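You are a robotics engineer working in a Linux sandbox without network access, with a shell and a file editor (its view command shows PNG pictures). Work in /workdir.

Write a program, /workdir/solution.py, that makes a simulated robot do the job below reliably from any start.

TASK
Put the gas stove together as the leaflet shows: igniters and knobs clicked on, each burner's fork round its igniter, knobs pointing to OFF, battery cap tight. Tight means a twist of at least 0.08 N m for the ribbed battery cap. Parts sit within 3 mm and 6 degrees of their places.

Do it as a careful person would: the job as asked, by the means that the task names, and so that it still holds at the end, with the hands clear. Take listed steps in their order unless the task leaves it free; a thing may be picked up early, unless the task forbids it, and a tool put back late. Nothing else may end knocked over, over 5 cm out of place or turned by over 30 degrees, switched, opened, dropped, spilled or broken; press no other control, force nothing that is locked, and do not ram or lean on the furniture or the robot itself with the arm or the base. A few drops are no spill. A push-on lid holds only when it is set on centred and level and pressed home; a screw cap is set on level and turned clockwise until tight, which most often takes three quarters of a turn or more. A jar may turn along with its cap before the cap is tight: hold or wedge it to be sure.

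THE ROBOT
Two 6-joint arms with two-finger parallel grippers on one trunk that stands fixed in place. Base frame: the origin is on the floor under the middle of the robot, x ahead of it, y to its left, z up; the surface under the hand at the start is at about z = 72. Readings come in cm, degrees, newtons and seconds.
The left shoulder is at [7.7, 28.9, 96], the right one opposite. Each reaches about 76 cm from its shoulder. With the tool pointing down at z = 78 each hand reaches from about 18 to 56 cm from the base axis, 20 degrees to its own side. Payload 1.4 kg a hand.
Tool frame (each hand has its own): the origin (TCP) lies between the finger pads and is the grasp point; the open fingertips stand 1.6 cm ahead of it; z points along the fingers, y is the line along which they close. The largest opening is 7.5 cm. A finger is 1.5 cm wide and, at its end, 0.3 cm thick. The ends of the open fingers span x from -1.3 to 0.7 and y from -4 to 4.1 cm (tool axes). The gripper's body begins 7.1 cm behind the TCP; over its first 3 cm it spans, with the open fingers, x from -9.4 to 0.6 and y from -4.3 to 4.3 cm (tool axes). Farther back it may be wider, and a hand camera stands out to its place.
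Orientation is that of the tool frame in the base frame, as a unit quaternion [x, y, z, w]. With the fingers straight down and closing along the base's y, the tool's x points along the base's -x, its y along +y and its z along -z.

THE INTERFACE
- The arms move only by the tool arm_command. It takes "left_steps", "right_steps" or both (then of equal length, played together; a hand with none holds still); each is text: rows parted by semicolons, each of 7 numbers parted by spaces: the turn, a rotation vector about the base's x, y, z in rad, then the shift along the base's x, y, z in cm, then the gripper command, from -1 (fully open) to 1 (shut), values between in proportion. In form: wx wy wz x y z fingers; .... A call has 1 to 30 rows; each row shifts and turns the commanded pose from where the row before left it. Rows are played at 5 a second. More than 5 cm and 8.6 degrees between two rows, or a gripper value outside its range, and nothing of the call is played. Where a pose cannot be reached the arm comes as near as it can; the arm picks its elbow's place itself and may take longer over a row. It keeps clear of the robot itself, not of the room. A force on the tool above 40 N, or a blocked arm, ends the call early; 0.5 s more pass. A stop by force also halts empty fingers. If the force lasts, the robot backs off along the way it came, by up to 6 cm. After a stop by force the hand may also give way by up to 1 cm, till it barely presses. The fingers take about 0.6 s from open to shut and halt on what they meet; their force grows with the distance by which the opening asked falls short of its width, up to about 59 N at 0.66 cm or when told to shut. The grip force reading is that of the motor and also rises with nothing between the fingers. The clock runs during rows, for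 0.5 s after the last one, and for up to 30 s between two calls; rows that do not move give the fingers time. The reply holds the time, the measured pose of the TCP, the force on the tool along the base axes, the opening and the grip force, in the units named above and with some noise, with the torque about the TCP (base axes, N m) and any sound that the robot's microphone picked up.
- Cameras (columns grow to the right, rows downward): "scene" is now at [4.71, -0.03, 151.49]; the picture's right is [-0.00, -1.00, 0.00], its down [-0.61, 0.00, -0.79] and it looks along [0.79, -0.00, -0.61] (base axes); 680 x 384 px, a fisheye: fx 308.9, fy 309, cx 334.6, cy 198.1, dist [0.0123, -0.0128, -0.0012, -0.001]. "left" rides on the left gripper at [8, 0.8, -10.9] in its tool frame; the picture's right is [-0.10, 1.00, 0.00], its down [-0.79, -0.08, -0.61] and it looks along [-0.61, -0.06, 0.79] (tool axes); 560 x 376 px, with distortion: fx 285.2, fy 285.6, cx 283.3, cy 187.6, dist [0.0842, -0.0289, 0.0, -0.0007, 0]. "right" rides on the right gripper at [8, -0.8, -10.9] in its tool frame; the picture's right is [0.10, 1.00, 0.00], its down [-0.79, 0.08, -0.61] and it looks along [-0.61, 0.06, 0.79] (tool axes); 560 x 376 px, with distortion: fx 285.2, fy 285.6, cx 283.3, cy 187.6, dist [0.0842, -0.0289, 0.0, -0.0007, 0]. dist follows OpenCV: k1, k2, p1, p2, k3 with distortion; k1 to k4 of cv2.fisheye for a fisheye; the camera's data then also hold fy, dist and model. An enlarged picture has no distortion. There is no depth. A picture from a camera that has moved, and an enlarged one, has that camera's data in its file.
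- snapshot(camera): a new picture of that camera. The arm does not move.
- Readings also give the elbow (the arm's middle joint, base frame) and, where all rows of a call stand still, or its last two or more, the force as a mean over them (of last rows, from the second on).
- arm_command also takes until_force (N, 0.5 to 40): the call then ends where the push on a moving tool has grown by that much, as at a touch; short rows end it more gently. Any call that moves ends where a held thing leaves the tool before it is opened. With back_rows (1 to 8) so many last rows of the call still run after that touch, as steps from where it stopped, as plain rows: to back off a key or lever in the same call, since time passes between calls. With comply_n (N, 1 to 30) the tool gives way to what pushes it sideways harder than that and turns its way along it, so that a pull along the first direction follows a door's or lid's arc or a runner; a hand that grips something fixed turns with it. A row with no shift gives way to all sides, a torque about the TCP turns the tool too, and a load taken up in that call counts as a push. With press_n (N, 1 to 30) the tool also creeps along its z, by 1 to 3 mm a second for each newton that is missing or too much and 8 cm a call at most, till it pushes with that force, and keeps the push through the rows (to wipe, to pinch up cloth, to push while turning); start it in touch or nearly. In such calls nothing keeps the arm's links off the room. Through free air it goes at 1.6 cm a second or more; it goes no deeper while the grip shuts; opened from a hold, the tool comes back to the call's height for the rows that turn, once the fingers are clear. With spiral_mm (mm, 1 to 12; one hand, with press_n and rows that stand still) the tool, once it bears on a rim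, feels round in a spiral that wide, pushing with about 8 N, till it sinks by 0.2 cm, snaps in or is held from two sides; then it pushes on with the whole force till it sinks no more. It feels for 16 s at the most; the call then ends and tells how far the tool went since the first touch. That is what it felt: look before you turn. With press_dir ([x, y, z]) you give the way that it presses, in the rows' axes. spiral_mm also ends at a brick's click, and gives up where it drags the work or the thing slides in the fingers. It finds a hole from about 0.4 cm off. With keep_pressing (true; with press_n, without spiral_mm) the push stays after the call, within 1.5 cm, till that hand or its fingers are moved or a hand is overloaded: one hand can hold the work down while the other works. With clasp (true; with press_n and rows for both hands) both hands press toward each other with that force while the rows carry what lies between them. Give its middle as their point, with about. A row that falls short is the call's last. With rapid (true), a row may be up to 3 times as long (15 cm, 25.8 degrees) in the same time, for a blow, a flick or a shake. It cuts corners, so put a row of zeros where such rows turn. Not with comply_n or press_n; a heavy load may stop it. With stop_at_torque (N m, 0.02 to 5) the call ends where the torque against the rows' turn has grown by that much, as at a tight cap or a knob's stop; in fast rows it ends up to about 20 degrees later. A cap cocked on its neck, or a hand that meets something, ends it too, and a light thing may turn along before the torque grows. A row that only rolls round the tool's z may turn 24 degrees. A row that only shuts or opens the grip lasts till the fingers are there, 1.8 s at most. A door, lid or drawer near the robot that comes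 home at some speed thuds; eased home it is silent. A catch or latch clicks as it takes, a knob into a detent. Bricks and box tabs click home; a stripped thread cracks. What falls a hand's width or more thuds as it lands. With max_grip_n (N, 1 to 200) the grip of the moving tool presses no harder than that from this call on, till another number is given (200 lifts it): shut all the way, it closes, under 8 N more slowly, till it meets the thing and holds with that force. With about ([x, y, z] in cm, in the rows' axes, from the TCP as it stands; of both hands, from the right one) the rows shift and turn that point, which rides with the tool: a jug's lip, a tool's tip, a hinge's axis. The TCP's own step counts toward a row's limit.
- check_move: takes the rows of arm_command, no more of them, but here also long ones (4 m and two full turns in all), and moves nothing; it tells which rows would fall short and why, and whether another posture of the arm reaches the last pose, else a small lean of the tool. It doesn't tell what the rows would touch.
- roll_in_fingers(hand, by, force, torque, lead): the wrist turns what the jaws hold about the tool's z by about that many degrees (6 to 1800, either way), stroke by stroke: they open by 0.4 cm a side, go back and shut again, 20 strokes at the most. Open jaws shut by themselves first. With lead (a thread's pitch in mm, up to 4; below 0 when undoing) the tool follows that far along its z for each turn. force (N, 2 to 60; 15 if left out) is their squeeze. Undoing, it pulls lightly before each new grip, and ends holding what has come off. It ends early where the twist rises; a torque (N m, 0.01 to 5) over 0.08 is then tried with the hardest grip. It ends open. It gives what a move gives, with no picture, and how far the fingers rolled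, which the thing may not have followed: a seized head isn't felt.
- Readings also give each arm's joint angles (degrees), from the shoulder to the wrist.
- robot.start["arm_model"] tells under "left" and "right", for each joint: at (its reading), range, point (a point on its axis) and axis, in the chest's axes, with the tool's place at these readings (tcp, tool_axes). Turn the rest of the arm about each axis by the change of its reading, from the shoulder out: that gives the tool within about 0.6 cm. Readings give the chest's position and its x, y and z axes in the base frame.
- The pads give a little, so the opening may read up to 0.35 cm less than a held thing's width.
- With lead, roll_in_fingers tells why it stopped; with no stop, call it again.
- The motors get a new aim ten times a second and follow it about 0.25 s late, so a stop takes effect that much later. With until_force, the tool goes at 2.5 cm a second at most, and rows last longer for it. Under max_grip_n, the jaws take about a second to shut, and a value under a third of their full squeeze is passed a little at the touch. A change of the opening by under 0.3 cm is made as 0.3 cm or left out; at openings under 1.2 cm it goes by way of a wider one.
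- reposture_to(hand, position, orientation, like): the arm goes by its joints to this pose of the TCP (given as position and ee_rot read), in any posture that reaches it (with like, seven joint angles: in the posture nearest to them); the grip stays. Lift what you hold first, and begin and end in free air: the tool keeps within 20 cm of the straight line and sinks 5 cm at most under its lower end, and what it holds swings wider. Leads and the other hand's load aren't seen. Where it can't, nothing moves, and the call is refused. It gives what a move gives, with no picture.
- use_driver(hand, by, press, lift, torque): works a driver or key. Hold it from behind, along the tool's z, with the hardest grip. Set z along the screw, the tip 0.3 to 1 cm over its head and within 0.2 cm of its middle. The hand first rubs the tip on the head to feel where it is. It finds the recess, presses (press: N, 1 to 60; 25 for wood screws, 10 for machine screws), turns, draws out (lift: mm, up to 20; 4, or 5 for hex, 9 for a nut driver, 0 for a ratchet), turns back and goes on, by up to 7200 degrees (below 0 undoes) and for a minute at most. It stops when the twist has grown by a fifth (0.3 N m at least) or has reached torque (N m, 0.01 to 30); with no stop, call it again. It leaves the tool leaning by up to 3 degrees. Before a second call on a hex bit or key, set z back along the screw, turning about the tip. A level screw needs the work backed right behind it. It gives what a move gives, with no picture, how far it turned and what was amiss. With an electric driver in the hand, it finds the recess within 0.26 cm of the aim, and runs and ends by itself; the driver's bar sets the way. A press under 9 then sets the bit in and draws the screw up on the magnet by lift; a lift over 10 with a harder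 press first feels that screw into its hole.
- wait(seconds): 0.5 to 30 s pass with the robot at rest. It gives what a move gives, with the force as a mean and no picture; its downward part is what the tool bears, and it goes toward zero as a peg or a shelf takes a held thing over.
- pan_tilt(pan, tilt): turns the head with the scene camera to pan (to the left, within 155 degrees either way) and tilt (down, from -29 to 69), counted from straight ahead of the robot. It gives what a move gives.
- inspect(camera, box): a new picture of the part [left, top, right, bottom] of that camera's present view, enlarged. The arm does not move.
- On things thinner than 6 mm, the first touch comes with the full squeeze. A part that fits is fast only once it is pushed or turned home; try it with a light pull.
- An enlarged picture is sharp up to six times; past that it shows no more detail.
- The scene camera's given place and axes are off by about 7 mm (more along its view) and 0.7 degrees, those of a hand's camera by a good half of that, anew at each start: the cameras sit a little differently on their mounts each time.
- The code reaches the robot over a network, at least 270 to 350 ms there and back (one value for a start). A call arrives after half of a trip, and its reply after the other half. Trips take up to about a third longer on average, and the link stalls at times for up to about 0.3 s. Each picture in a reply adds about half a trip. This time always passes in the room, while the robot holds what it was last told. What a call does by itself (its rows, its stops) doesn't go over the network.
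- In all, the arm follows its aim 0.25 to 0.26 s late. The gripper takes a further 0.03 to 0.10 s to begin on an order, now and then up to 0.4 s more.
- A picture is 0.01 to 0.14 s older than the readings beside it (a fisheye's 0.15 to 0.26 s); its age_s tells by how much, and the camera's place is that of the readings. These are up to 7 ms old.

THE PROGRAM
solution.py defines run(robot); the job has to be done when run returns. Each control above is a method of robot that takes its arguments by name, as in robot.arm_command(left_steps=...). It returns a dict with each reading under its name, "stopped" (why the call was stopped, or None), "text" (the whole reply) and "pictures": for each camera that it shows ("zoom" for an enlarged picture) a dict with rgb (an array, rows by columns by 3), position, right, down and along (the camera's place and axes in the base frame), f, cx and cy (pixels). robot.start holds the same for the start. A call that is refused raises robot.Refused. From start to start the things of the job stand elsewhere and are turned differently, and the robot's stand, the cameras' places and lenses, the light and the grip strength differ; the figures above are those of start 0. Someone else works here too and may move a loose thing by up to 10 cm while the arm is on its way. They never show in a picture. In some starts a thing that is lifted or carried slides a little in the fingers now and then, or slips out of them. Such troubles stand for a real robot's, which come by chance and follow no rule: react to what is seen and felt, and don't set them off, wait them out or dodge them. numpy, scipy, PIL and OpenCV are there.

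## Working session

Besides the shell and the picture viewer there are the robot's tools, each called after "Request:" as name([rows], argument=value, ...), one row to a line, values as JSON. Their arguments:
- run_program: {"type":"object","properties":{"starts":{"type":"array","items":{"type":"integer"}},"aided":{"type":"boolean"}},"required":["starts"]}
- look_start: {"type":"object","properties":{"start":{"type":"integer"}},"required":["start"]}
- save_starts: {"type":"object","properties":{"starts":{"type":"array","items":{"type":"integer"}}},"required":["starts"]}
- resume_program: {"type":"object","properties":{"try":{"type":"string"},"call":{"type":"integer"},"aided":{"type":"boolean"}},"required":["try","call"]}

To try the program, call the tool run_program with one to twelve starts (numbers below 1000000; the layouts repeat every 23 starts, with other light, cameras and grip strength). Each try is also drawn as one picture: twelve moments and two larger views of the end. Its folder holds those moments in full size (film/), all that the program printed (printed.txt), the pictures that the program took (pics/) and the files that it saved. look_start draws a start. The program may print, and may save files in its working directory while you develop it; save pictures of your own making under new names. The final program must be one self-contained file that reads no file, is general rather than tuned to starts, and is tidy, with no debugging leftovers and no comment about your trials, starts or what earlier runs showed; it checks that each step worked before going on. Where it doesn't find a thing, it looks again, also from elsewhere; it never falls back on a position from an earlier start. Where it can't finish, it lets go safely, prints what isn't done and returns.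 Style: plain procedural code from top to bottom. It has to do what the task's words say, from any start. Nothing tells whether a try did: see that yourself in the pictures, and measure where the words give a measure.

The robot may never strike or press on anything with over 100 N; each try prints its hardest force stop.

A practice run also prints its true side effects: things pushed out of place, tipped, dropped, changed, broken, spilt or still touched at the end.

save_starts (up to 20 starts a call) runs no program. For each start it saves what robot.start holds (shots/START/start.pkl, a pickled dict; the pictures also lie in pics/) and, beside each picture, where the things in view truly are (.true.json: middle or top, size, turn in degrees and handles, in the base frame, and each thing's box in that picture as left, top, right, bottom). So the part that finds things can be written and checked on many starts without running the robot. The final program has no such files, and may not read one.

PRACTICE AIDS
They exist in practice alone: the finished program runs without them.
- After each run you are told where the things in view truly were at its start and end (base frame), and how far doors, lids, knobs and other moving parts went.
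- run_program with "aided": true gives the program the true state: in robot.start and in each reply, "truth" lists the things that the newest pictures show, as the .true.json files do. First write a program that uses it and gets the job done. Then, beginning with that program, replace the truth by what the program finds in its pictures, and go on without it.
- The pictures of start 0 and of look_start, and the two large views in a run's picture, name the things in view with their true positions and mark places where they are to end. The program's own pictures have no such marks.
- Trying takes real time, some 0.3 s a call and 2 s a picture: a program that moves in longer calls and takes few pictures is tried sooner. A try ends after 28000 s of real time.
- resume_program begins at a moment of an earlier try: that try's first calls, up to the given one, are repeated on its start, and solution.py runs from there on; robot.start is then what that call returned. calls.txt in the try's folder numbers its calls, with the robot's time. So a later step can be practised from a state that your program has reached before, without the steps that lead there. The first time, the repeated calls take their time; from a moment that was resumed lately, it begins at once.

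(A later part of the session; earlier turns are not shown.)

```bash
cd /workdir; cat src/h_plan.py src/i_handle.py
```

```text
# ---------------------------------------------------------------- choosing grasps

PAD, NIB = np.array([-.1, 0, 1.05]), np.array([.6, 0, 1.6])
TILTS = [*range(0, 51, 5), 53, 56, 58, 60]
EASY, BLOCKED = 80, 200


def grasp(kind, part, yaw, tilt, side=1):
    """The tool's pose in a part's frame. A drip ring is pinched across its sloping flange, from one side."""
    R = tool_rotation(yaw, tilt)
    if kind == 'drip ring':
        R = turn(UP * yaw) @ turn((-52 * side, 0, 0)) @ tool_rotation(0, 0)
        return frame(turn(UP * yaw) @ (0, 6.5 * side, 1.34) - R @ PAD, R)
    back = 3.4 if kind == 'pan support' else .09 * max(tilt - 50, 0)
    return frame((*(turn(UP * yaw) @ (-back, 0, 0) - R @ PAD)[:2], part['tip'] - (R @ NIB)[2]), R)


def grasp_yaws(kind, part, radial):
    """The directions, in a part's frame, from which it can be taken by an arm that comes from the radial one."""
    if kind == 'drip ring':
        return np.arange(0, 360, 10)
    fixed = {'knob': (90, 270), 'pan support': (45, 135, 225, 315)} if part['tip'] else {}
    return [yaw for yaw in fixed.get(kind, radial + np.arange(-60, 61, 10))
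            if abs(wrap(yaw - radial)) < 110 and not (kind.endswith('head') and abs(wrap(yaw, 180)) < 40)]


def obstacles(job, skip=None):
    """What the gripper must keep clear of, as boxes with round corners: pose, half sizes, radius, height."""
    stove = job['stove']
    found = [(stove, (20, 12.6), .4, TOP), (stove @ frame((22, 6.5, 0)), (1.2, 0), .5, 3.5)]
    found += [(stove @ frame((x, PANEL_Y, 0)), (0, 0), 1., TOP + 1.9) for x in (-BURNER_X, 0, BURNER_X)]
    placed = [(kind, stove @ seat) for kind, seat in job['seated']]
    for kind, T in placed + [(thing['kind'], thing['pose']) for thing in job['things'] if thing is not skip]:
        size = ((12, 2), 0) if kind == 'rack' else ((0, 0), SHAPES[kind]['radius'])
        found.append((T, *size, SHAPES[kind]['height']))
    return found


def clearance(boxes, points):
    """For each point, its distance from the nearest box."""
    gaps = [np.full(len(points), 99.)]
    for T, half, radius, height in boxes:
        local = apply(inverse(T), points)
        beside = length(np.maximum(np.abs(local[:, :2]) - half, 0)) - radius
        gaps.append(np.hypot(np.maximum(beside, 0), np.maximum(local[:, 2] - height, 0)))
    return np.min(gaps, 0)


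def finger_points(opening, tips):
    """Points all over the outer faces of the fingers."""
    corners = np.array([(x, opening / 2 + outer, z) for x, z, _, outer in FINGER_PIECES[0][0 if tips else 2:] + FINGER_PIECES[1]])
    points = np.vstack([np.linspace(a, b, 6) for k, a in enumerate(corners) for b in corners[k + 1:k + 5]])
    return np.vstack([points, points * (1, -1, 1)])


def posture_cost(arm, T, fingers, ground, boxes, margin):
    """How awkward a pose of the tool is: the wrist's swing, and nearness to things other than the ground."""
    q, spare = angles_for(arm, T)
    if spare < margin or not within_limits(q):
        return np.inf
    camera = apply(T, [arm['mount'][:3, 3], arm['mount'][:3, 3] + (-1, 0, -2.5)])
    higher = [box for box in boxes if box[0][2, 3] + box[3] > ground + .1]
    gap = min(clearance(boxes, camera).min() - 1.9, camera[:, 2].min() - TABLE - 1.3, clearance(higher, apply(T, fingers)).min())
    strain = abs(q[4] - 90) / 2 + abs(q[5]) / 12 + 50 * max(1.5 - spare, 0) + max(q[2] - 140, 0)
    return strain + 25 * max(1 - gap, 0) ** 2 + BLOCKED * (gap < .15)


def end_yaws(kind, free, yaw, radial):
    """The turns about its axis that a part may have at its goal. The fingers must miss the sockets round a well."""
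    if kind == 'drip ring':
        return [quarter + aside - yaw for quarter in range(0, 360, 90) for aside in (-20, -10, 0, 10, 20)]
    return radial - yaw + np.arange(-60, 61, 10) if free else np.arange(0, 360, SHAPES[kind]['period'])


def plan_move(job, thing, part, goals, wish=None):
    """The cheapest way to take a thing to one of the goals, with its last pose in the stove's frame.
    With a wish, the goals are only places on the way, where the thing is to come as near to that pose as it can."""
    kind, period = thing['kind'], SHAPES[thing['kind']]['period']
    best, boxes, fetch = dict(cost=np.inf), obstacles(job, thing), wish is not None
    opened, shut = finger_points(min(part['width'] + part['play'], 7.5), True), finger_points(part['width'] + 1, fetch)
    ways = [(0, 1), (0, -1)] if kind == 'drip ring' else [(tilt, 1) for tilt in TILTS if tilt <= part['steep']]
    for tilt, side in ways:
        for arm in job['arms'].values() if tilt < best['cost'] else ():
            yaws = grasp_yaws(kind, part, heading(arm, thing['pose'][:3, 3]) - yaw_of(thing['pose']))
            picks = [(tilt + posture_cost(arm, thing['pose'] @ grasp(kind, part, yaw, tilt, side), opened,
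                                          thing['pose'][2, 3], boxes, .2 if fetch else 1.2), yaw) for yaw in yaws]
            for cost, yaw in sorted(picks)[:None if period else 1]:
                G = grasp(kind, part, yaw, tilt, side)
                ends = [goal @ upright((0, 0, 0), extra) for goal in goals if cost < best['cost']
                        for extra in end_yaws(kind, fetch or not period, yaw, heading(arm, goal[:3, 3]) - yaw_of(goal))]
                for end in ends:
                    total = cost + (shortfall(end, wish, period) if fetch else 0)
                    if total < best['cost']:
                        total += posture_cost(arm, raised(end @ G, part['stop']), shut, end[2, 3], boxes,
                                              3.5 if kind == 'battery cap' and not fetch else 2)
                    if total < best['cost']:
                        best = dict(cost=total, thing=thing, part=part, arm=arm, grasp=G, fetch=fetch,
                                    end=inverse(job['stove']) @ end)
    return best


def shortfall(T, wish, period):
    return length(T[:3, 3] - wish[:3, 3]) / 2 + (abs(wrap(yaw_of(T) - yaw_of(wish), period)) * .7 if period else 0)


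def free_places(job, thing, near, shun=None):
    """Some places to stand a thing on: on the stove's panel, and on the table within the outline of the first layout."""
    radius, boxes = SHAPES[thing['kind']]['radius'], obstacles(job, thing)
    grid = table_grid(job['stove'][:3, 3], 60, 2.)
    grid = grid[clearance(boxes, grid) > radius + (4 if radius < 4 else 1.5)]
    grid = grid[[cv2.pointPolygonTest(job['outline'], tuple(point[:2]), True) > radius for point in grid]]
    grid = grid[length(grid - shun) > radius + 18] if shun is not None else grid
    places = []
    for point in grid[np.argsort(length(grid - near))]:
        if len(places) < 4 and all(length(point - place) > 6 for place in places):
            places.append(point)
    panel = apply(job['stove'], [(x, -9.5, TOP) for x in (-16.3, -4.7, 4.7, 16.3)])
    places += list(panel[clearance(boxes[1:], panel) > radius + .8]) if radius < 3 and shun is None else []
    return [upright(place) for place in places]


def candidates(job, kind):
    return [thing for thing in job['things'] if thing['kind'] == kind]


def next_move(job, kind, goal, patient):
    """Take the nearest such part to the goal if that is easy; else bring it nearer or turn it; else clear away
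    what hinders both."""
    if not candidates(job, kind):
        raise Setback(f'no {kind} is to be seen')
    thing = min(candidates(job, kind), key=lambda thing: length(thing['pose'][:3, 3] - goal[:3, 3]))

    def options(job):
        direct = plan_move(job, thing, HANDLING[thing['kind']], [goal])
        if direct['cost'] < (EASY if patient else BLOCKED) or thing['kind'] not in FETCHING:
            return direct
        fetch = plan_move(job, thing, FETCHING[thing['kind']], free_places(job, thing, goal[:3, 3]), goal)
        return fetch if fetch['cost'] < BLOCKED else direct

    plan = options(job)
    for other in sorted(job['things'], key=lambda other: length(other['pose'][:3, 3] - thing['pose'][:3, 3]))[1:5]:
        if plan['cost'] >= BLOCKED and other['kind'] in FETCHING:
            if options(dict(job, things=[kept for kept in job['things'] if kept is not other]))['cost'] < BLOCKED:
                wish = upright(other['pose'][:3, 3], yaw_of(job['stove']))
                places = free_places(job, other, wish[:3, 3], thing['pose'][:3, 3])
                plan = min(plan, plan_move(job, other, FETCHING[other['kind']], places, wish), key=lambda plan: plan['cost'])
    if plan['cost'] == np.inf:
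        raise Setback(f"the {thing['kind']} is out of reach")
    note('plan', plan['thing']['kind'], plan['fetch'], plan['cost'], plan['arm']['name'], 180 - lean_of(plan['grasp']))  # dev
    return plan
# ---------------------------------------------------------------- measuring parts

def picture_of(arm, kind, T, margin):
    r, h = SHAPES[kind]['radius'], SHAPES[kind]['height']
    corners = apply(T, [(x, y, z) for x, y in ((r, 0), (-r, 0), (0, r), (0, -r)) for z in (0, h)])
    return hand_picture(arm, corners if r < 4 else None, margin)


def look_at_thing(job, arm, thing, doubt):
    """Measure where a loose thing stands. Tells whether the hand's camera finds it."""
    kind = thing['kind']
    picture = picture_of(arm, kind, thing['pose'], 18 + 25 * np.sqrt(doubt[3, 3] + doubt[4, 4]))
    rack = [(SHAPES['rack'], other['pose']) for other in job['things'] if other['kind'] == 'rack']
    T, share, doubt = fit_thing(picture, kind, thing['pose'], doubt, rack)
    note('thing', kind, share, twist_of(T @ inverse(thing['pose']), T[:3, 3]), T[2, 3] - TABLE)  # dev
    keep('thing', picture, [(kind, T)])  # dev
    if share > .45:
        thing.update(pose=T, doubt=doubt)
    return share > .45


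def held_pose(arm):
    return tool_pose(arm) @ arm['held']['in_hand']


def look_at_held(arm):
    """Measure how a part sits in the fingers: about as it was gripped, unless it has plainly slid."""
    held = arm['held']
    picture, tool = picture_of(arm, held['kind'], held_pose(arm), 25), tool_pose(arm)
    firm = spread(1.3, 1.3, 1, .18, .18, .05 if held['rests'] else .12)
    T, share = held_pose(arm), 0
    for doubt in (firm, spread(6, 6, 3, .3, .3, .5), spread(18, 18, 8, .4, .4, .6)):
        if share < .8:
            fit = fit_pose(picture, SHAPES[held['kind']], held_pose(arm), doubt, pivot=apply(tool, PAD))
            note('held', fit[1], twist_of(inverse(tool) @ fit[0] @ inverse(held['in_hand']), PAD))  # dev
            T, share = fit[:2] if fit[1] > share + .12 else (T, share)
    keep('held', picture, [(held['kind'], held_pose(arm)), (held['kind'], T)])  # dev
    if share > .5:
        held['in_hand'] = inverse(tool) @ T
    return share > .5


def look_at_stove(job, arm, extra=()):
    """The stove's pose as this hand's camera has it now."""
    picture, tool, held = hand_picture(arm), tool_pose(arm), arm['held']
    others = standing(job) + list(extra) + ([(SHAPES[held['kind']], held_pose(arm))] if held else [])
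    T, share, _ = fit_pose(picture, SHAPES['stove'], job['stove'], spread(.4, .4, .7, .3, .3, .2), others, tool[:3, 3])
    note('stove', share, twist_of(T @ inverse(job['stove']), tool[:3, 3]), np.sqrt(np.diag(_)) * 10)  # dev
    keep('stove', picture, [('stove', T)] + ([(held['kind'], held_pose(arm))] if held else []))  # dev
    if share < .55:
        job['lost'].append('stove')
        raise Setback('the stove is not where it was')
    return T


def look_at_seat(job, arm, kind, seat):
    """Whether a part that was let go sits on its seat."""
    stove = look_at_stove(job, arm, [(SHAPES[kind], job['stove'] @ seat)])
    picture = picture_of(arm, kind, stove @ seat, 25)
    others = [(SHAPES[other], stove @ place) for other, place in job['seated']] + [(SHAPES['stove'], stove)]
    T, share, _ = fit_pose(picture, SHAPES[kind], stove @ seat, spread(2, 2, 3, .08, .08, .4), others)
    miss = twist_of(inverse(stove) @ T @ inverse(seat), seat[:3, 3])
    note('seated', kind, share, miss)  # dev
    note('   truth', true_of(job['stove'] @ seat, kind))  # dev
    keep('seated', picture, [('stove', stove), (kind, T)])  # dev
    return share > .4 and length(miss[3:]) < .3 and length(miss[:2]) < 5


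# ---------------------------------------------------------------- taking and putting

def backed(kind, T, distance):
    """A pose of the tool, drawn back the way it comes to a part of this kind."""
    return T @ frame(-UP * distance) if kind == 'drip ring' else raised(T, distance)


def holds(arm, part):
    return abs(arm['width'] - part['width'] + .15) < .45


def reach_under(arm, T):
    """Slide the open fingers along their length onto a drip ring's flange."""
    for _ in range(4):
        short = (inverse(tool_pose(arm)) @ T)[2, 3]
        note('short', short)  # dev
        if short < .12:
            return
        glide(arm, straight(arm, T @ frame(UP * .3)), 2)
        settle(arm, T, PAD, .2, along=T[:3, 2])


def take(job, arm, thing, part, G):
    """Come over a thing, look at it on the way down, grip it and lift it."""
    kind, planned, ring = thing['kind'], thing['pose'], thing['kind'] == 'drip ring'
    over = lambda rise: backed(kind, thing['pose'] @ G, rise)
    set_opening(arm, part['width'] + part['play'])
    travel(arm, over(SHAPES[kind]['height'] - part['tip'] + 2.2))
    if not look_at_thing(job, arm, thing, spread(1.5, 1.5, 7, .7, .7, .5) if ring else spread(.4, .4, 7, .7, .7, .15)):
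        lose(job, thing)
        raise Setback(f'the {kind} is not where it was')
    if abs(wrap(yaw_of(thing['pose']) - yaw_of(planned))) > 20:
        raise Setback(f'the {kind} is turned another way')
    if length(thing['pose'][:2, 3] - planned[:2, 3]) > 1:
        glide(arm, straight(arm, over(SHAPES[kind]['height'] - part['tip'] + 1.5)), 2)
    glide(arm, straight(arm, over(1.4)), 2) if ring else poise(arm, over(0), PAD)
    if not look_at_thing(job, arm, thing, thing['doubt'] + spread(.2, .2, .3, .08, .08, .2 if ring else .06)):
        raise Setback(f'the {kind} is not seen well')
    if ring:
        reach_under(arm, over(0))
    else:
        settle(arm, over(0), PAD, .15)
        drop = apply(tool_pose(arm), PAD)[2] - apply(over(0), PAD)[2]
        if part['rests']:
            touch_down(arm, drop, PAD)
        elif drop > .25:
            lower_by_shoulder(arm, drop, PAD, .7)
    note('down', twist_of(tool_pose(arm) @ inverse(over(0)), over(0)[:3, 3]), arm['force'])  # dev
    if length(apply(tool_pose(arm), PAD) - apply(over(0), PAD)) > .9:
        raise Setback(f'the fingers do not get round the {kind}')
    squeeze(arm, part['grip'])
    gap = apply(tool_pose(arm), NIB)[2] - thing['pose'][2, 3] - part['tip']
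    in_hand = inverse(tool_pose(arm)) @ raised(thing['pose'], gap * part['rests'])
    note('gripped', arm['width'], twist_of(in_hand @ G, PAD), 'gap', gap)  # dev
    in_hand[1, 3] -= apply(in_hand, apply(G, PAD))[1]
    if not holds(arm, part):
        raise Setback(f'the {kind} is not in the fingers')
    arm['held'] = dict(part, kind=kind, in_hand=in_hand, gripped=in_hand, depth=G[2, 3],
                       source=None if 'slot' in thing else thing['pose'])
    job['things'] = [other for other in job['things'] if other is not thing]
    job['slots'] = [slot for slot in job['slots'] if slot != thing.get('slot')]
    glide(arm, straight(arm, raised(tool_pose(arm), 3)), 1.5)


def let_go(arm):
    kind = arm['held']['kind']
    open_to(arm, arm['held']['width'] + min(arm['held']['play'], 1.2))
    if arm['name'] in arm['unsure']:
        renew_aim(arm, 3.)
    else:
        glide(arm, straight(arm, backed(kind, tool_pose(arm), 3.5)), 2)


def height_over(arm, goal):
    return held_pose(arm)[2, 3] - goal[2, 3]


def set_down(job, arm, end):
    """Stand the held thing on a free place. If it hangs askew, it comes level as it touches."""
    held = arm['held']
    hand = end @ inverse(held['gripped'])
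    hang = end[2, 3] - apply(hand @ held['in_hand'], SHAPES[held['kind']]['points'])[:, 2].min()
    travel(arm, raised(hand, 1 + max(hang, 0)))
    touch_down(arm, tool_pose(arm)[2, 3] - hand[2, 3], held['gripped'][:3, 3])
    T = tool_pose(arm) @ held['gripped']
    job['things'].append(dict(kind=held['kind'], pose=upright((*T[:2, 3], end[2, 3]), yaw_of(T))))
    let_go(arm)


def enter(job, arm, seat, rim, passed):
    """Lower the held part past a rim. Where it lands on the rim, that touch tells how far it is from
    the camera, and the next try is aimed anew. Gives the seat's pose."""
    held, shape = arm['held'], SHAPES[arm['held']['kind']]
    goal = look_at_stove(job, arm) @ seat
    for nudge in ((0, 0), (0, 0), (.2, 0), (-.2, 0), (0, .15), (0, -.15), (.4, 0), (-.4, 0)):
        aside = frame(turn(UP * heading(arm, goal[:3, 3])) @ (*nudge, 0))
        aim, point = raised(aside @ goal, rim) @ inverse(held['in_hand']), held['in_hand'][:3, 3]
        if height_over(arm, goal) > rim + 1 or lean_of(inverse(goal) @ held_pose(arm)) > 4:
            poise(arm, aim, point)
        settle(arm, aim, point, held['aim'], min(1, 4 / shape['radius']) if shape['period'] else 99)
        report(arm, goal, 'aimed', True)  # dev
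        lower_by_shoulder(arm, height_over(arm, goal) - rim + .75, point, 2.5)
        goal = look_at_stove(job, arm) @ seat
        if passed < height_over(arm, goal) < rim - .1:
            lower_by_shoulder(arm, .5, point, 2.5)
        report(arm, goal, 'entered', True)  # dev
        if height_over(arm, goal) < passed:
            return goal
        ray = apply(tool_pose(arm), point) - apply(tool_pose(arm), arm['mount'][:3, 3])
        farther = np.clip(.85 * (rim - height_over(arm, goal)) / ray[2], -.04, .04)
        held['in_hand'] = frame(tool_pose(arm)[:3, :3].T @ ray * farther) @ held['in_hand']
        glide(arm, straight(arm, raised(tool_pose(arm), 2)), 1.5)
        look_at_held(arm)
    raise Setback(f"the {held['kind']} does not go into its place")


def push_home(arm):
    """Push the held part straight down, briefly and harder each time, until it clicks."""
    q, point = arm['q'], arm['held']['in_hand'][:3, 3]
    for force in range(arm['held']['push'], 37, 4):
        push = yielding(arm, q, -UP * force, point)
        try:
            play(arm, [q + push * share for share in (.3, .65, 1, 1, .5, 0)])
        except Setback:
            pass
        report(arm, DEV['goal'], f'pushed {force}', True)  # dev
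        if 'snap' in arm['text'] or 'click' in arm['text']:
            return
    raise Setback(f"the {arm['held']['kind']} does not click")


def screw_home(arm):
    """Turn the held cap clockwise, stroke by stroke, until two strokes in a row meet a twist well over the one asked."""
    held, axis, start = arm['held'], held_pose(arm)[:3, 3], tool_pose(arm)
    radial = wrap(heading(arm, axis) - yaw_of(start) - 180)
    turned = {yaw: twist(np.r_[0, 0, yaw, 0, 0, 0], axis) @ start for yaw in radial + np.arange(50, -51, -10)}
    turned = {yaw: T for yaw, T in turned.items() if can_reach(arm, T, 1.6)}
    stroke, tight = [T for yaw, T in turned.items() if yaw < -5], False
    for _ in range(30):
        try:
            glide(arm, [angles_for(arm, T)[0] for T in stroke], 3.5, -UP * 2, PAD, stop_at_torque=.18 if tight else .12)
            tight = False
        except Setback:
            if 'torque' not in arm['stopped']:
                raise
            if tight:
                return
            tight = True
        note('stroke', _, len(stroke), tight, 'lag', twist_of(tool_pose(arm) @ inverse(stroke[-1] if stroke else start), axis), arm['torque'], arm['force'], arm['width'])  # dev
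        open_to(arm, 4.6)
        if arm['name'] in arm['unsure']:
            renew_aim(arm, 0.)
        first, *stroke = turned.values()
        glide(arm, straight(arm, first), 4)
        settle(arm, first, PAD, .15)
        squeeze(arm, held['grip'])
        arm['held'] = held
    raise Setback('the battery cap does not get tight')


def put(job, arm, seat):
    """Bring the held part to its seat, fasten it and let go."""
    held = arm['held']
    travel(arm, raised(job['stove'] @ seat, held['hover']) @ inverse(held['in_hand']))
    seen, slid = look_at_held(arm), length(turn_of(held['in_hand'][:3, :3] @ held['gripped'][:3, :3].T))
    if held['source'] is not None and not (seen and slid < 10 and can_reach(arm, job['stove'] @ seat @ inverse(held['in_hand']), .8)):
        set_down(job, arm, held['source'])
        raise Setback(f"the {held['kind']} has slid in the fingers")
    for rim, passed in held['rims']:
        goal = enter(job, arm, seat, rim, passed)
    DEV['goal'] = goal  # dev
    drop = height_over(arm, goal) - held['stop']
    if drop > .5:
        glide(arm, straight(arm, raised(tool_pose(arm), -drop)), .7, -UP * 2, held['in_hand'][:3, 3])
        report(arm, goal, 'lowered', True)  # dev
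    if held['push']:
        push_home(arm)
    if held['kind'] == 'battery cap':
        screw_home(arm)
    let_go(arm)
    seated = look_at_seat(job, arm, held['kind'], seat)
    job['seated'].append((held['kind'], seat))
    return seated
```

```bash
cd /workdir; cat src/z_run.py dev/harness.py dev/ed.py dev/show.py dev/calls.py; ls dev runs | head -150
```

```text
# ---------------------------------------------------------------- the job

def steps():
    """The leaflet's steps in order: the part, and the side of the stove that it goes on."""
    sized = lambda part: [('large ' + part, -1), ('small ' + part, 1)]
    both = lambda part: [(part, -1), (part, 1)]
    return (both('igniter') + both('mixer tube') + both('drip ring') + sized('burner head') + sized('flame ring')
            + sized('burner cap') + both('bezel') + [('battery', 0)] + both('knob') + [('battery cap', 0)] + both('pan support'))


def look_again(job):
    """Find what has gone from its place: with the head, and then from elsewhere with the hands."""
    job['lost'] = [kind for kind in job['lost'] if kind != 'stove']
    make_room(job)
    survey(job)
    if not any(arm['held'] for arm in job['arms'].values()):
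        search_by_hand(job)


def back_off(job, arm):
    """After a setback, rise clear: with the part if it is still in the fingers, else with the fingers open."""
    held = arm['held']
    if held and not holds(arm, held):
        job['lost'].append(held['kind'])
    if not (held and holds(arm, held)):
        set_opening(arm, max(arm['width'] + 1.2, 3.75 * (1 - arm['grip'])))
        arm['held'] = None
    renew_aim(arm, 0.)
    renew_aim(arm, 4.)


def fit_part(job, kind, side):
    """Bring a part to its seat, by way of other places if need be, and try again after a setback."""
    plan, detours = None, 0
    for _ in range(9):
        try:
            if {kind, 'stove'} & set(job['lost']) or not (plan and plan['arm']['held']) and not candidates(job, kind):
                look_again(job)
            if not (plan and plan['arm']['held']):
                plan = None
                plan = next_move(job, kind, job['stove'] @ seat_of(kind, side), detours < 2)
                make_room(job, plan['arm'])
                take(job, plan['arm'], plan['thing'], plan['part'], plan['grasp'])
            if not plan['fetch']:
                DEV['seat'] = plan['end']  # dev
                return put(job, plan['arm'], plan['end'])
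            set_down(job, plan['arm'], job['stove'] @ plan['end'])
            detours += 1
            checkpoint(job, 'fetched')  # dev
        except Setback as trouble:
            print(f'Setback: {trouble}')
            note('SETBACK', trouble, level=0)  # dev
            if plan:
                keep('setback', hand_picture(plan['arm']), [])  # dev
                back_off(job, plan['arm'])
            if globals().get('ONCE') and _ >= 5: break  # dev
    return False


def begin(robot):
    if RESUME: return restore(robot)  # dev
    unsure = set(SIDE)
    job = dict(robot=robot, arms={name: new_arm(robot, name, unsure) for name in SIDE}, stove=None, things=[], seated=[],
               lost=list(ON_TABLE), slots=IN_RACK)
    make_room(job)
    survey(job)
    for arm in job['arms'].values():
        make_room(job, arm)
        calibrate(job, arm)
    search_by_hand(job)
    job['outline'] = outline_of(job)
    return job


def run(robot):
    robot = Proxy(robot)  # dev
    job = begin(robot)
    for number, (kind, side) in enumerate(steps()):
        if number < job.get('step', 0) or not wanted_step(robot, number): continue  # dev
        job['step'] = number; checkpoint(job, f'{number} {kind} {side}')  # dev
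        if number >= UNTIL: return  # dev
        if not fit_part(job, kind, side):
            print(f'Not done: {kind}')
            if any(arm['held'] for arm in job['arms'].values()):
                break
    checkpoint(job, 'end')  # dev
    make_room(job)
import pickle, base64, time, sys
DEV = dict(n=0, log=[], level=LEVEL, t0=time.time(), shots=0)
def note(*items, level=1):
    text = ' '.join(np.array2string(np.round(a, 2), separator=',', max_line_width=999, suppress_small=True).replace(' ', '') if isinstance(a, np.ndarray)
                    else '%.2f' % a if isinstance(a, (float, np.floating)) else str(a) for a in items)
    with open('notes.txt', 'a') as f: f.write('%d|%d %s\n' % (level, DEV['n'], text))
    if level <= DEV['level']: print(DEV['n'], text)
def keep(tag, picture, items):
    DEV['shots'] += 1
    with open('k%04d_%d.pkl' % (DEV['n'], DEV['shots']), 'wb') as f:
        pickle.dump(dict({k: v for k, v in picture.items() if k not in ('rgb', 'edges', 'colours', 'hidden')}, tag=tag, items=items, n=picture.get('n', DEV['n']),
                         hidden=cv2.imencode('.png', picture['hidden'])[1], image=cv2.imencode('.png', picture['raw'])[1]), f)
class Proxy:
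    def __init__(self, robot): self.robot, self.start = robot, robot.start
    Refused = property(lambda self: self.robot.Refused)
    def __getattr__(self, name):
        def call(**k):
            r = getattr(self.robot, name)(**k); DEV['n'] += 1; DEV['last'] = r
            with open('calls.pkl', 'ab') as f: pickle.dump((DEV['n'], name, k, {a: b for a, b in r.items() if a != 'pictures'}), f)
            if r.get('truth'): DEV['truth'] = r['truth']
            for line in r['text'].split('\n'):
                if any(w in line.lower() for w in ('sound', 'click', 'thud', 'crack', 'hear')): note('HEARD', line[:150])
            return r
        return call
def checkpoint(job, label):
    state = dict(job, robot=None, arms={n: dict(a, robot=None) for n, a in job['arms'].items()}, n=DEV['n'])
    with open('state%04d.pkl' % DEV['n'], 'wb') as f: pickle.dump(state, f)
    note('== ', label, 't', round(time.time() - DEV['t0']), level=0)
def restore(robot):
    job = pickle.loads(base64.b64decode(RESUME)); job['robot'] = robot; DEV['n'] = job.pop('n')
    for a in job['arms'].values(): a['robot'] = robot
    if 'outline' not in job: job['outline'] = outline_of(job)
    return job
def true_of(T, kind):
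    things = DEV.get('truth') or []
    things = things['things'] if isinstance(things, dict) else things
    c = apply(T, UP * SHAPES[kind]['height'] / 2)
    things = [t for t in things if abs(t['size'][2] - SHAPES[kind]['height']) < .3 and abs(min(t['size'][:2]) - 2 * SHAPES[kind]['radius']) < .4]
    if not things: return ''
    t = min(things, key=lambda t: length(np.array(t['centre']) - c))
    return 'TRUE-EST z %.2f tilt %s' % (t['centre'][2] - c[2], t.get('tilt'))
def report(arm, goal, tag, shot=False):
    T = tool_pose(arm) @ arm['held']['in_hand']; x = twist_of(T @ inverse(goal), goal[:3, 3]); R = turn(UP * -heading(arm, goal[:3, 3])); true = ''
    if shot and globals().get('SHOTS') and tag != 'aimed':
        picture = picture_of(arm, arm['held']['kind'], T, 30); keep(tag, picture, [('stove', goal @ inverse(DEV['seat'])), (arm['held']['kind'], tool_pose(arm) @ arm['held']['in_hand'])])
        true = true_of(raised(T, TABLE + DEV['seat'][2, 3] - goal[2, 3]), arm['held']['kind'])
    note('  ', tag, 'off', R @ x[3:], 'turn', R @ x[:3], 'F', arm['force'].round(), 'w', arm['width'], true, level=1)

def wanted_step(robot, number):
    only = globals().get('ONLY')
    if isinstance(only, dict): only = only.get(KEYS.get(round(robot.start['left_position'][1] + robot.start['right_position'][0], 2)))
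    return number not in globals().get('SKIP', ()) and (only is None or number in only)
def sub(name,old,new,count=1):
    import glob
    f=glob.glob('/workdir/src/%s_*.py'%name)[0] if len(name)==1 else name;s=open(f).read()
    assert old in s,('NOT FOUND',name,old[:60]);open(f,'w').write(s.replace(old,new,count))
def between(name,a,b,new):
    import glob
    f=glob.glob('/workdir/src/%s_*.py'%name)[0] if len(name)==1 else name;s=open(f).read()
    i=s.index(a);j=s.index(b,i+1) if b else len(s);open(f,'w').write(s[:i]+new+s[j:])
"""show.py RUN[_startS] cols size  n[:mode] ...   mode: c crop round items, r raw, h hidden"""
from lib import *
g=load('a','b','c','d','e')
def rundir(run): return sorted(glob.glob('/workdir/runs/%03d_%s'%(int(run.split('_')[0]),run.split('_')[1] if '_' in run else '*')))[0]
def kept(f):
    p=pickle.load(open(f,'rb'));p['raw']=cv2.imdecode(p['image'],1);p['rgb']=cv2.GaussianBlur(p['raw'].astype('float32'),(0,0),.8);p['hidden']=cv2.imdecode(p['hidden'],0);return p
def draw(p,mode,size):
    items=[(g['SHAPES'][k],T) for k,T in p['items']];q=dict(p,rgb=p['raw'].astype('float32'))
    if 'h' in mode: q['rgb']=np.where(p['hidden'][...,None]>0,q['rgb']*.6+(90,0,0),q['rgb'])
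    if 'c' in mode: return overlay(g,q,items[-1:],box=size)
    return overlay(g,q,[] if 'r' in mode else items,k=size/p['size'][0])
if __name__=='__main__':
    d=rundir(sys.argv[1]);ims=[]
    for a in sys.argv[4:]:
        n,mode=(a+':').split(':')[:2]
        for f in sorted(glob.glob(d+'/k%04d_*.pkl'%int(n))) if n.isdigit() else [f for f in sorted(glob.glob(d+'/k*.pkl')) if n in pickle.load(open(f,'rb'))['tag']]:
            p=kept(f);im=draw(p,mode,int(sys.argv[3]));cv2.putText(im,f.split('/')[-1][1:5]+' '+p['tag'],(4,16),0,.5,(0,255,255),1);ims.append(im)
    mont(ims[:24],int(sys.argv[2]))
from show import *
def calls(run):
    out={};f=open(rundir(run)+'/calls.pkl','rb')
    while True:
        try:c=pickle.load(f);out[c[0]]=c
        except EOFError:return out
if __name__=='__main__':
    C=calls(sys.argv[1])
    for n in range(int(sys.argv[2]),int(sys.argv[3])+1):
        if n not in C: continue
        _,name,k,r=C[n];h='left' if 'left_steps' in k else 'right' if 'right_steps' in k else k.get('hand')
        if h:
            rows=np.array([[float(v) for v in x.split()] for x in k[h+'_steps'].split(';')]) if name=='arm_command' else np.zeros((1,7))
            print(n,h[0],len(rows),'sum',rows[:,3:6].sum(0).round(2),'p',r[h+'_position'],'q',np.delete(r[h+'_joint angles'],2),'F',r[h+'_wrist_force'],'T',r[h+'_wrist_torque'],r[h+'_width'],r[h+'_grasp_force'],' '.join(l for l in r['text'].split('\n') if not l.startswith(('clock','left','right','chest','head'))))
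dev:
ba.py
build.py
calls.py
crop.py
dry.py
e1.py
e2.py
e3.py
e4.py
e5.py
e6.py
e7.py
e8.py
ed.py
explib.py
fingfit.py
harness.py
keys.txt
kin.py
kin0.py
layouts.pkl
lib.py
makers.py
mk.sh
mklay.py
mont.py
r1.py
r2.py
r3.py
r4.py
show.py
src_022
src_023
stove_ba.py
t1.py
t10.py
t11.py
t12.py
t13.py
t14.py
t15.py
t16.py
t17.py
t18.py
t19.py
t2.py
t20.py
t21.py
t22.py
t23.py
t24.py
t25.py
t26.py
t27.py
t28.py
t3.py
t4.py
t5.py
t6.py
t7.py
t7b.py
t8.py
t9.py
vis0.py

runs:
002_start1
003_start0
004_start0
005_start0
006_start0
007_start0
008_start0
009_start0
009_start5
010_start0
011_start0
011_start1
011_start10
011_start2
011_start3
011_start4
011_start5
011_start6
011_start7
011_start8
012_start0
013_start0
014_start0
015_start0
016_start0
017_start0
018_start0
019_start0
020_start0
020_start1
020_start3
020_start8
021_start0
021_start1
021_start3
021_start8
022_start0
022_start1
022_start3
022_start7
023_start0
023_start1
023_start3
023_start7
024_start0
024_start1
024_start3
024_start7
```

```bash
cd /workdir/dev; cat t27.py; echo ------; cat t28.py; echo -----; cat dry.py; echo ----; cat lib.py; nproc; free -g
```

```text
import glob,re,sys,numpy as np
np.set_printoptions(precision=2,suppress=True,linewidth=170)
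rows=[]
for d in sorted(sum([glob.glob('runs/%03d_*'%int(a)) for a in sys.argv[1:]],[])):
    for l in open(d+'/notes.txt'):
        m=re.match(r'4\|\d+ glide (\w+) ([\d.]+) (\[.*?\]) (\[.*?\])',l)
        if m: rows.append((d[5:],m[1],float(m[2]),np.array(eval(m[3])),np.array(eval(m[4]))))
print(len(rows))
LAG=np.array([.5,1.45,.8,1.1,.8,.78])
for key in sorted({(r[0],r[1]) for r in rows}):
    R=[r for r in rows if (r[0],r[1])==key and r[2]>28];L=np.array([r[3] for r in R]);E=np.array([r[4] for r in R])
    if len(R)<20: continue
    out=[]
    for j in range(6):
        p=L[:,j]>.9*LAG[j];n=L[:,j]<-.9*LAG[j]
        out.append('%5.2f/%5.2f'%(np.median(E[p,j]) if p.any() else 9,np.median(E[n,j]) if n.any() else 9))
    print(key,len(R),' | '.join(out))
L=np.array([r[3] for r in rows]);E=np.array([r[4] for r in rows]);re_=np.array([r[2] for r in rows])
for lo,hi in ((28,40),(40,50),(50,58),(58,70)):
    out=[]
    for j in range(6):
        s=(re_>lo)&(re_<=hi);p=s&(L[:,j]>.9*LAG[j]);n=s&(L[:,j]<-.9*LAG[j]);z=s&~p&~n
        out.append(' '.join('%5.2f(%.2f)'%(np.median(E[k,j]),np.std(E[k,j])) if k.sum()>2 else '     -     ' for k in (p,z,n)))
    print(lo,hi);print('\n'.join(out))
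------
from calls import *
import re,json
from scipy.spatial.transform import Rotation as Ro
for d in sorted(glob.glob('/workdir/runs/02[1-9]*')):
    run=d.split('/')[-1][1:];N=open(d+'/notes.txt').read().split('\n');C=None;s=int(run.split('start')[1])
    tr=json.load(open(glob.glob(f'/workdir/shots/{s}/pics/*scene.true.json')[0]));tr=tr['things'] if isinstance(tr,dict) else tr
    rings=[t for t in tr if 'drip' in t['name']];plan=None
    for i,l in enumerate(N):
        if ' plan ' in l: plan=l.split()[-2] if 'drip' in l else None
        if plan and 'gripped' in l:
            C=C or calls(run);n=int(l.split('|')[1].split()[0]);r=C[n][3];p=np.array(r[plan+'_position']);R=Ro.from_quat(r[plan+'_ee_rot']).as_matrix()
            t=min(rings,key=lambda t:np.linalg.norm(np.array(t['centre'][:2])-p[:2]));az=np.degrees(np.arctan2(-R[1,2],-R[0,2]))
            yaw=[v for k,v in t.items() if 'turn' in k or 'yaw' in k][0]
            nxt=[x for x in N[i:i+12] if 'held' in x or 'STOP' in x]
            print(run,n,plan,'az %.1f'%((az-yaw)%360),'w',r[plan+'_width'],r[plan+'_grasp_force'],l.split('gap')[-1][-6:],[x.split()[2]+' '+x.split()[3][:14] for x in nxt])
-----
from lib import *
g=load();exec(open('/workdir/src/z_run.py').read(),g);globals().update({k:v for k,v in g.items() if not k.startswith('__')})
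g['note']=lambda *a,level=0:0
L=pickle.load(open('layouts.pkl','rb'))
st=pickle.load(open('/workdir/runs/017_start0/state0039.pkl','rb'))
only=[int(a) for a in sys.argv[2].split(',')] if len(sys.argv)>2 else range(20)
for s in map(int,sys.argv[1].split(',')):
    S,th=L[s];job=dict(stove=S,things=list(th),seated=[],arms={n:dict(a,errors=a['errors']*0) for n,a in st['arms'].items()});out=[];t=time.time();job['outline']=outline_of(job)
    for n,(kind,side) in enumerate(steps()):
        seat=seat_of(kind,side);goal=S@seat;txt=f'{n}:'
        for at in range(5):
            c=[x for x in job['things'] if x['kind']==kind]
            if not c: txt+='none';break
            thing=min(c,key=lambda x:length(x['pose'][:3,3]-goal[:3,3]))
            if n not in only: job['things']=[x for x in job['things'] if x is not thing];break
            try: p=next_move(job,thing,goal,at<2)
            except Setback: txt+='X';break
            arm,G,end,x=p['arm'],p['grasp'],p['end'],p['thing'];a,b=backward(arm['side'],x['pose']@G)[0],backward(arm['side'],end@G)[0]
            txt+=('' if x is thing else x['kind'][:3]+' ')+f"{arm['name'][0]}{180-lean_of(G):.0f}/{p['cost']:.0f}(s{a[4]-90:.0f}>s{b[4]-90:.0f})"
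            job['things']=[y for y in job['things'] if y is not x]
            if not p['fetch']: break
            txt+='@%.0f,%.0f,%.0f>'%tuple((inverse(S)@end)[:3,3]);job['things'].append(dict(kind=x['kind'],pose=end))
        job['seated'].append((kind,seat))
        if n in only: out.append(txt)
    print(s,round(time.time()-t),' '.join(out),flush=True)
----
import glob,pickle,json,sys,time
def load(*names):
    g={}
    for f in sorted(glob.glob('/workdir/src/[a-y]_*.py')):
        if not names or f.split('/')[-1][0] in names: exec(compile(open(f).read(),f,'exec'),g)
    return g
import cv2,numpy as np
from mont import mont
_L={}
def rlog(run):
    if run not in _L:
        d=glob.glob(f'/workdir/runs/{run:03d}_*' if isinstance(run,int) else f'/workdir/runs/{run}')[0];_L[run]=(d,pickle.load(open(d+'/log.pkl','rb')))
    return _L[run]
def rawpic(run,n):
    d,L=rlog(run);c=dict(L[n-1][3]['cam']);c['rgb']=cv2.imread(f'{d}/c{n:03d}.png')[...,::-1].copy();c['state']=L[n-1][3]['state'];c['which']=L[n-1][2]['camera'];return c
def overlay(g,pic,items,k=2,box=None,gam=.75):
    im=(255*(np.clip(pic['rgb'][...,::-1],0,255)/255.)**gam).astype('uint8').copy();allp=[]
    for it in items:
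        P=g['visible_edges'](pic,it[0],it[1],it[2] if len(it)>2 else ())[0];u=g['project'](pic,P);allp.append(u[g['in_view'](pic,u)])
    u=np.vstack(allp) if allp else np.zeros((0,2));x0=y0=0
    if box and len(u):
        c=(u.min(0)+u.max(0))/2;s=int((u.max(0)-u.min(0)).max()*.6+8);x0,y0=int(c[0])-s,int(c[1])-s
        im=cv2.copyMakeBorder(im,900,900,900,900,0)[y0+900:y0+900+2*s,x0+900:x0+900+2*s];k=box/(2*s)
    im=cv2.resize(im,None,fx=k,fy=k,interpolation=cv2.INTER_CUBIC)
    for a in u: cv2.circle(im,tuple(((a-(x0,y0)+.5)*k-.5).round().astype(int).tolist()),1,(255,0,255),-1)
    return im
def dimfit(g,maker,par,free,views,prior={},reaches=(5,4,3,2.5,2.5),sig=.15):
    """views: [pic,T,doubt,others]; joint fit of dims and poses"""
    ap,tw,pr,inv=g['apply'],g['twist'],g['project'],g['inverse'];par0=dict(par);T0=[v[1] for v in views];nf=len(free);x=np.zeros(nf+6*len(views));x[:nf]=[par[k] for k in free]
    ob=g['blocked'];orr=g['raster']
    def alled(sh,eye):
        g['blocked']=lambda s,p,e,sense=1:np.zeros(len(p),bool);r=g['edges'](sh,eye);g['blocked']=ob;return r
    for reach in reaches:
        pp={**par,**dict(zip(free,x))};sh=maker(**pp);g['raster']=lambda p:None;shs=[maker(**{**pp,f:pp[f]+1e-6}) for f in free];g['raster']=orr;Js=[];rs=[]
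        for k,(pic,_,doubt,oth) in enumerate(views):
            piv=ap(T0[k],[0,0,sh['height']/2]);xs=x[nf+6*k:nf+6*k+6];T=tw(xs,piv)@T0[k];eye=ap(inv(T),pic['pose'][:3,3]);P,D=alled(sh,eye)
            V=ap(inv(T),g['visible_edges'](pic,sh,T,oth)[0]);vis=(np.abs(P[:,None]-V[None]).sum(2).min(1)<1e-6)
            uv,nv=g['normals'](pic,ap(T,P),D@T[:3,:3].T);z=np.clip(pic['focus'][0]/600,1,1.6);off,ok=g['find_edges'](pic,uv,nv,reach*z);ok&=vis
            J=np.zeros((ok.sum(),len(x)))
            for j,s in enumerate(shs):
                P2=alled(s,eye)[0]
                if len(P2)==len(P): J[:,j]=((pr(pic,ap(T,P2))-uv)*nv).sum(1)[ok]/1e-6
            for j in range(6): J[:,nf+6*k+j]=((pr(pic,ap(tw(xs+1e-4*np.eye(6)[j],piv)@T0[k],P))-uv)*nv).sum(1)[ok]/1e-4
            Js.append(J/z);rs.append(-off[ok]/z)
        J=np.vstack(Js);r0=np.concatenate(rs);dx=np.zeros(len(x));W=np.zeros((len(x),len(x)));m=np.zeros(len(x))
        for j,f in enumerate(free): m[j],s=prior.get(f,(par0[f],sig));W[j,j]=1/s**2
        for k,v in enumerate(views): W[nf+6*k:nf+6*k+6,nf+6*k:nf+6*k+6]=np.linalg.inv(v[2])
        for it in range(5):
            r=r0+J@dx;w=1/(1+(r/(reach*.25))**2);A=J.T@(J*w[:,None])+W;dx-=np.linalg.solve(A,J.T@(w*r)+W@(x+dx-m))
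        x+=dx
    par.update({f:float(v) for f,v in zip(free,x)});sd=np.sqrt(np.diag(np.linalg.inv(A)));sh=maker(**par)
    for k,v in enumerate(views): v[1]=tw(x[nf+6*k:nf+6*k+6],ap(T0[k],[0,0,sh['height']/2]))@T0[k]
    print('  rms',[round(float(np.median(np.abs(a))*1.48),2) if len(a) else None for a in rs][:14],' '.join('%s=%.3f(%.0f)'%(f,par[f],sd[j]*1000) for j,f in enumerate(free)))
    return x[nf:].reshape(-1,6)
2
               total        used        free      shared  buff/cache   available
Mem:               3           0           3           0           0           3
Swap:              0           0           0
```

```bash
cd /workdir/dev; python t28.py 2>&1 | tail -50
```

```text
21_start3 64 left az 190.1 w 0.65 44.2 b 1.62 ['0.91 [0.94,1.21,1.,']
22_start3 115 left az 223.1 w 0.79 42.9  0.63 ['0.32 [-2.1,-1.62,1.', '0.34 [-2.52,-4.92,2']
22_start7 106 right az 357.0 w 0.78 42.4  0.76 ['stopped in', 'stopped in']
22_start7 163 left az 313.7 w 0.65 46.4  0.72 ['0.93 [2.44,-0.82,1.', '0.94 [2.47,-0.56,1.']
23_start0 106 right az 353.6 w 0.75 44.1  0.90 ['0.90 [1.73,0.03,0.4', '0.91 [1.77,-0.12,0.']
23_start1 97 left az 211.1 w 0.76 42.6  0.74 ['0.90 [-2.6,2.09,-3.', '0.90 [-2.61,1.85,-3']
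23_start3 110 left az 221.6 w 0.77 41.3  0.65 ['0.31 [2.64,0.66,-0.', '0.37 [8.44,6.98,-6.', '0.33 [3.06,0.8,-0.8', '0.37 [8.08,7.68,-6.', '0.38 [2.89,0.34,-0.']
23_start7 99 right az 358.6 w 0.78 41.6  0.77 ['0.29 [1.26,1.26,-0.', '0.91 [16.26,1.1,0.3']
24_start0 58 left az 256.9 w 0.65 47.9  0.93 ['0.88 [1.64,0.23,-2.']
24_start1 46 right az 355.4 w 0.72 41.1  0.49 ['0.31 [-1.6,0.23,1.0', '0.29 [-7.98,-4.36,-', '0.38 [-21.36,10.46,']
24_start1 70 right az 359.7 w 0.68 45.7  0.72 ['0.86 [-1.49,2.46,4.']
24_start3 48 left az 221.3 w 0.8 42.3  0.53 ['0.32 [2.64,1.2,-0.6', '0.40 [-7.83,2.09,-3', '0.50 [-19.86,5.57,-']
24_start3 71 left az 250.5 w 0.72 47.0  0.78 ['0.56 [-1.43,0.63,-1', '0.86 [-2.41,-1.03,-']
24_start7 48 right az 357.4 w 0.8 41.2  0.57 ['0.31 [1.8,0.19,-0.0', '0.34 [-0.23,-1.63,-', '0.36 [17.55,15.9,22']
24_start7 75 right az 5.0 w 0.68 42.7  0.53 ['0.79 [0.21,0.57,2.9', '0.76 [-0.02,-0.49,4', '0.40 [-6.69,6.42,3.']
```

```bash
cd /workdir; cat dev/r4.py; ls runs/024_start3/*.pkl | grep state; grep -v "^[34]|" runs/024_start3/notes.txt | sed -n 18,75p | cut -c1-200
```

```text
def run(robot):
    robot = Proxy(robot); job = begin(robot); arm = job['arms']['left']; park(job['arms']['right'])
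    ring = max((t for t in job['things'] if t['kind'] == 'drip ring'), key=lambda t: t['pose'][1, 3])
    for force, tilt in ((10, 30), (6, 30), (16, 30), (10, 10), (40, 10)):
        HANDLING['drip ring']['grip'] = force; note('---', force, tilt)
        G = grasp('drip ring', heading(arm, ring['pose'][:3, 3]) - yaw_of(ring['pose']) + 8, tilt)
        ring['pose'][2, 3] = 72
        try:
            take(job, arm, ring, G)
            note('lifted', arm['width']); play(arm, [arm['aim_q']] * 10); note('later', arm['width'])
            p = hand_picture(arm); look_at_held(arm, p, .5)
            glide(arm, straight(arm, raised(tool_pose(arm), -3)), 1.5)
        except Setback as e:
            note('failed', e); keep('failed', hand_picture(arm), [('drip ring', ring['pose'])])
        open_to(arm, 4.5); renew_aim(arm, 4.)
        look_at_thing(job, arm, ring, spread(.4, .4, 7, 1.2, 1.2, .15))
runs/024_start3/state0038.pkl
runs/024_start3/state0094.pkl
runs/024_start3/state0122.pkl
runs/024_start3/state0136.pkl
runs/024_start3/state0186.pkl
runs/024_start3/state0303.pkl
runs/024_start3/state0327.pkl
2|13 sighting large burner head 1.53 [58.45,31.5,72.] -77.75 True
2|13 sighting bezel 1.52 [34.47,-14.87,72.] 0.00 False
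2|13 sighting large burner head 1.51 [58.44,31.48,72.] -77.89 False
2|13 sighting small burner head 1.29 [36.85,22.24,72.] 90.69 False
2|13 sighting small burner cap 1.25 [77.86,-34.54,71.99] 12.75 False
2|13 sighting small burner cap 1.23 [68.95,-23.54,71.99] 6.34 False
2|13 sighting small burner cap 1.23 [34.74,-22.29,72.01] 0.49 False
2|13 sighting small burner cap 1.22 [68.99,-23.56,71.98] 4.43 False
2|13 sighting large burner cap 1.21 [34.17,-22.23,71.97] 19.25 False
2|13 sighting small burner cap 1.17 [72.,36.68,71.99] -7.28 False
2|13 sighting small burner cap 1.15 [72.05,36.98,71.99] -12.43 False
2|13 sighting large burner head 1.13 [60.45,-27.84,71.99] -82.31 False
2|13 sighting small burner head 1.13 [33.77,-14.58,72.] 42.18 False
2|13 sighting small burner head 1.06 [33.78,-14.58,72.] -28.64 False
2|13 sighting bezel 1.05 [61.27,-28.83,71.99] 0.90 False
2|13 sighting small burner head 0.93 [36.98,22.39,72.] 93.90 False
2|13 sighting large burner cap 0.92 [68.53,-22.42,71.97] 4.14 False
2|13 sighting large burner cap 0.91 [77.1,-36.17,72.] -1.93 False
2|13 sighting small burner head 0.84 [58.26,31.35,71.99] -80.12 False
2|13 sighting large burner cap 0.84 [68.48,-22.49,71.97] -14.35 False
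2|13 sighting small burner head 0.83 [82.78,-23.96,72.] -138.01 False
2|13 sighting small burner head 0.80 [82.86,-23.96,72.] -137.58 False
2|13 sighting small burner cap 0.76 [39.03,35.54,72.06] -0.04 False
2|13 sighting large burner cap 0.75 [72.14,35.92,71.98] 6.69 False
2|13 sighting large burner cap 0.73 [72.18,35.98,71.97] -2.10 False
2|13 sighting large burner head 0.73 [76.69,12.27,71.98] -11.45 False
2|13 sighting large burner head 0.68 [83.14,-22.72,72.] 143.02 False
2|13 sighting large burner head 0.65 [83.27,-22.64,72.01] 142.10 False
2|13 sighting small burner head 0.61 [105.32,40.24,71.95] -169.94 False
2|13 sighting large burner head 0.54 [106.35,49.55,72.] -155.00 False
2|13 sighting large burner head 0.44 [106.34,54.44,72.02] -145.93 False
2|13 sighting large burner head 0.42 [62.41,-66.17,72.] -21.59 False
2|13 sighting battery cap 1.95 [77.34,-34.87,72.] -0.23 True
2|13 sighting knob 1.86 [71.95,37.21,72.01] -120.26 True
2|13 sighting knob 1.83 [71.94,37.2,72.01] -120.25 False
2|13 sighting knob 1.81 [68.9,-23.86,72.01] -36.74 True
2|13 sighting knob 1.78 [68.91,-23.85,72.01] -37.16 False
2|13 sighting battery cap 1.23 [68.65,-23.55,72.02] 0.96 False
2|13 sighting battery cap 1.23 [71.71,36.87,72.03] 1.78 False
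2|13 sighting battery cap 1.17 [71.76,36.9,71.99] -5.93 False
2|13 sighting battery cap 1.16 [68.71,-23.59,72.] 8.78 False
2|13 sighting knob 0.34 [77.78,-34.93,71.99] -21.91 False
1|13 lost []
1|15 calibrate 0.97 [-2.98,-3.27,-2.68,1.06,-0.24,0.06]
1|17 calibrate 0.96 [0.32,-0.52,-0.3,0.16,0.26,0.16]
1|19 calibrate 0.97 [-0.46,0.11,-0.26,-0.25,-0.41,-0.05]
1|21 calibrate 0.95 [-0.14,-0.11,-0.02,-0.05,-0.05,0.01]
1|23 calibrate 0.94 [0.35,0.09,-0.08,0.11,0.02,-0.12]
1|25 calibrate 0.96 [0.06,-0.01,-0.03,0.09,0.09,0.06]
1|25 errors [0.02,-0.59,-0.12,0.99,-0.85,0.38,0.07,0.07,0.88,4.04,2.22,2.54,-0.05,0.04,-0.07,0.06,0.01,-0.04,0.67,-0.22,0.68]
1|28 calibrate 0.93 [3.17,-0.8,0.28,0.89,0.67,0.05]
1|30 calibrate 0.91 [-0.21,-0.38,0.34,0.08,-0.27,0.14]
1|32 calibrate 0.96 [0.34,0.13,0.25,-0.16,0.27,-0.01]
1|34 calibrate 0.92 [0.07,-0.08,0.04,-0.06,0.08,0.06]
1|36 calibrate 0.86 [-0.14,0.06,0.05,0.04,0.1,-0.07]
1|38 calibrate 0.92 [-0.05,0.03,0.14,0.02,-0.05,0.03]
1|38 errors [0.18,-0.76,0.3,0.27,0.56,0.44,0.15,0.16,0.6,2.55,2.16,0.37,0.14,0.06,-0.01,0.03,0.01,-0.02,0.67,-0.15,0.22]
0|38 ==  4 drip ring -1 t 182
```

```bash
cd /workdir/dev; python show.py 24_start3 4 340 42 48 50 71 73 >/dev/null 2>&1; ls ../runs/024_start3/k00[4-7]*
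```

```text
../runs/024_start3/k0041_16.pkl
../runs/024_start3/k0043_17.pkl
../runs/024_start3/k0052_18.pkl
../runs/024_start3/k0059_19.pkl
../runs/024_start3/k0065_20.pkl
../runs/024_start3/k0067_21.pkl
../runs/024_start3/k0074_22.pkl
../runs/024_start3/k0075_23.pkl
```

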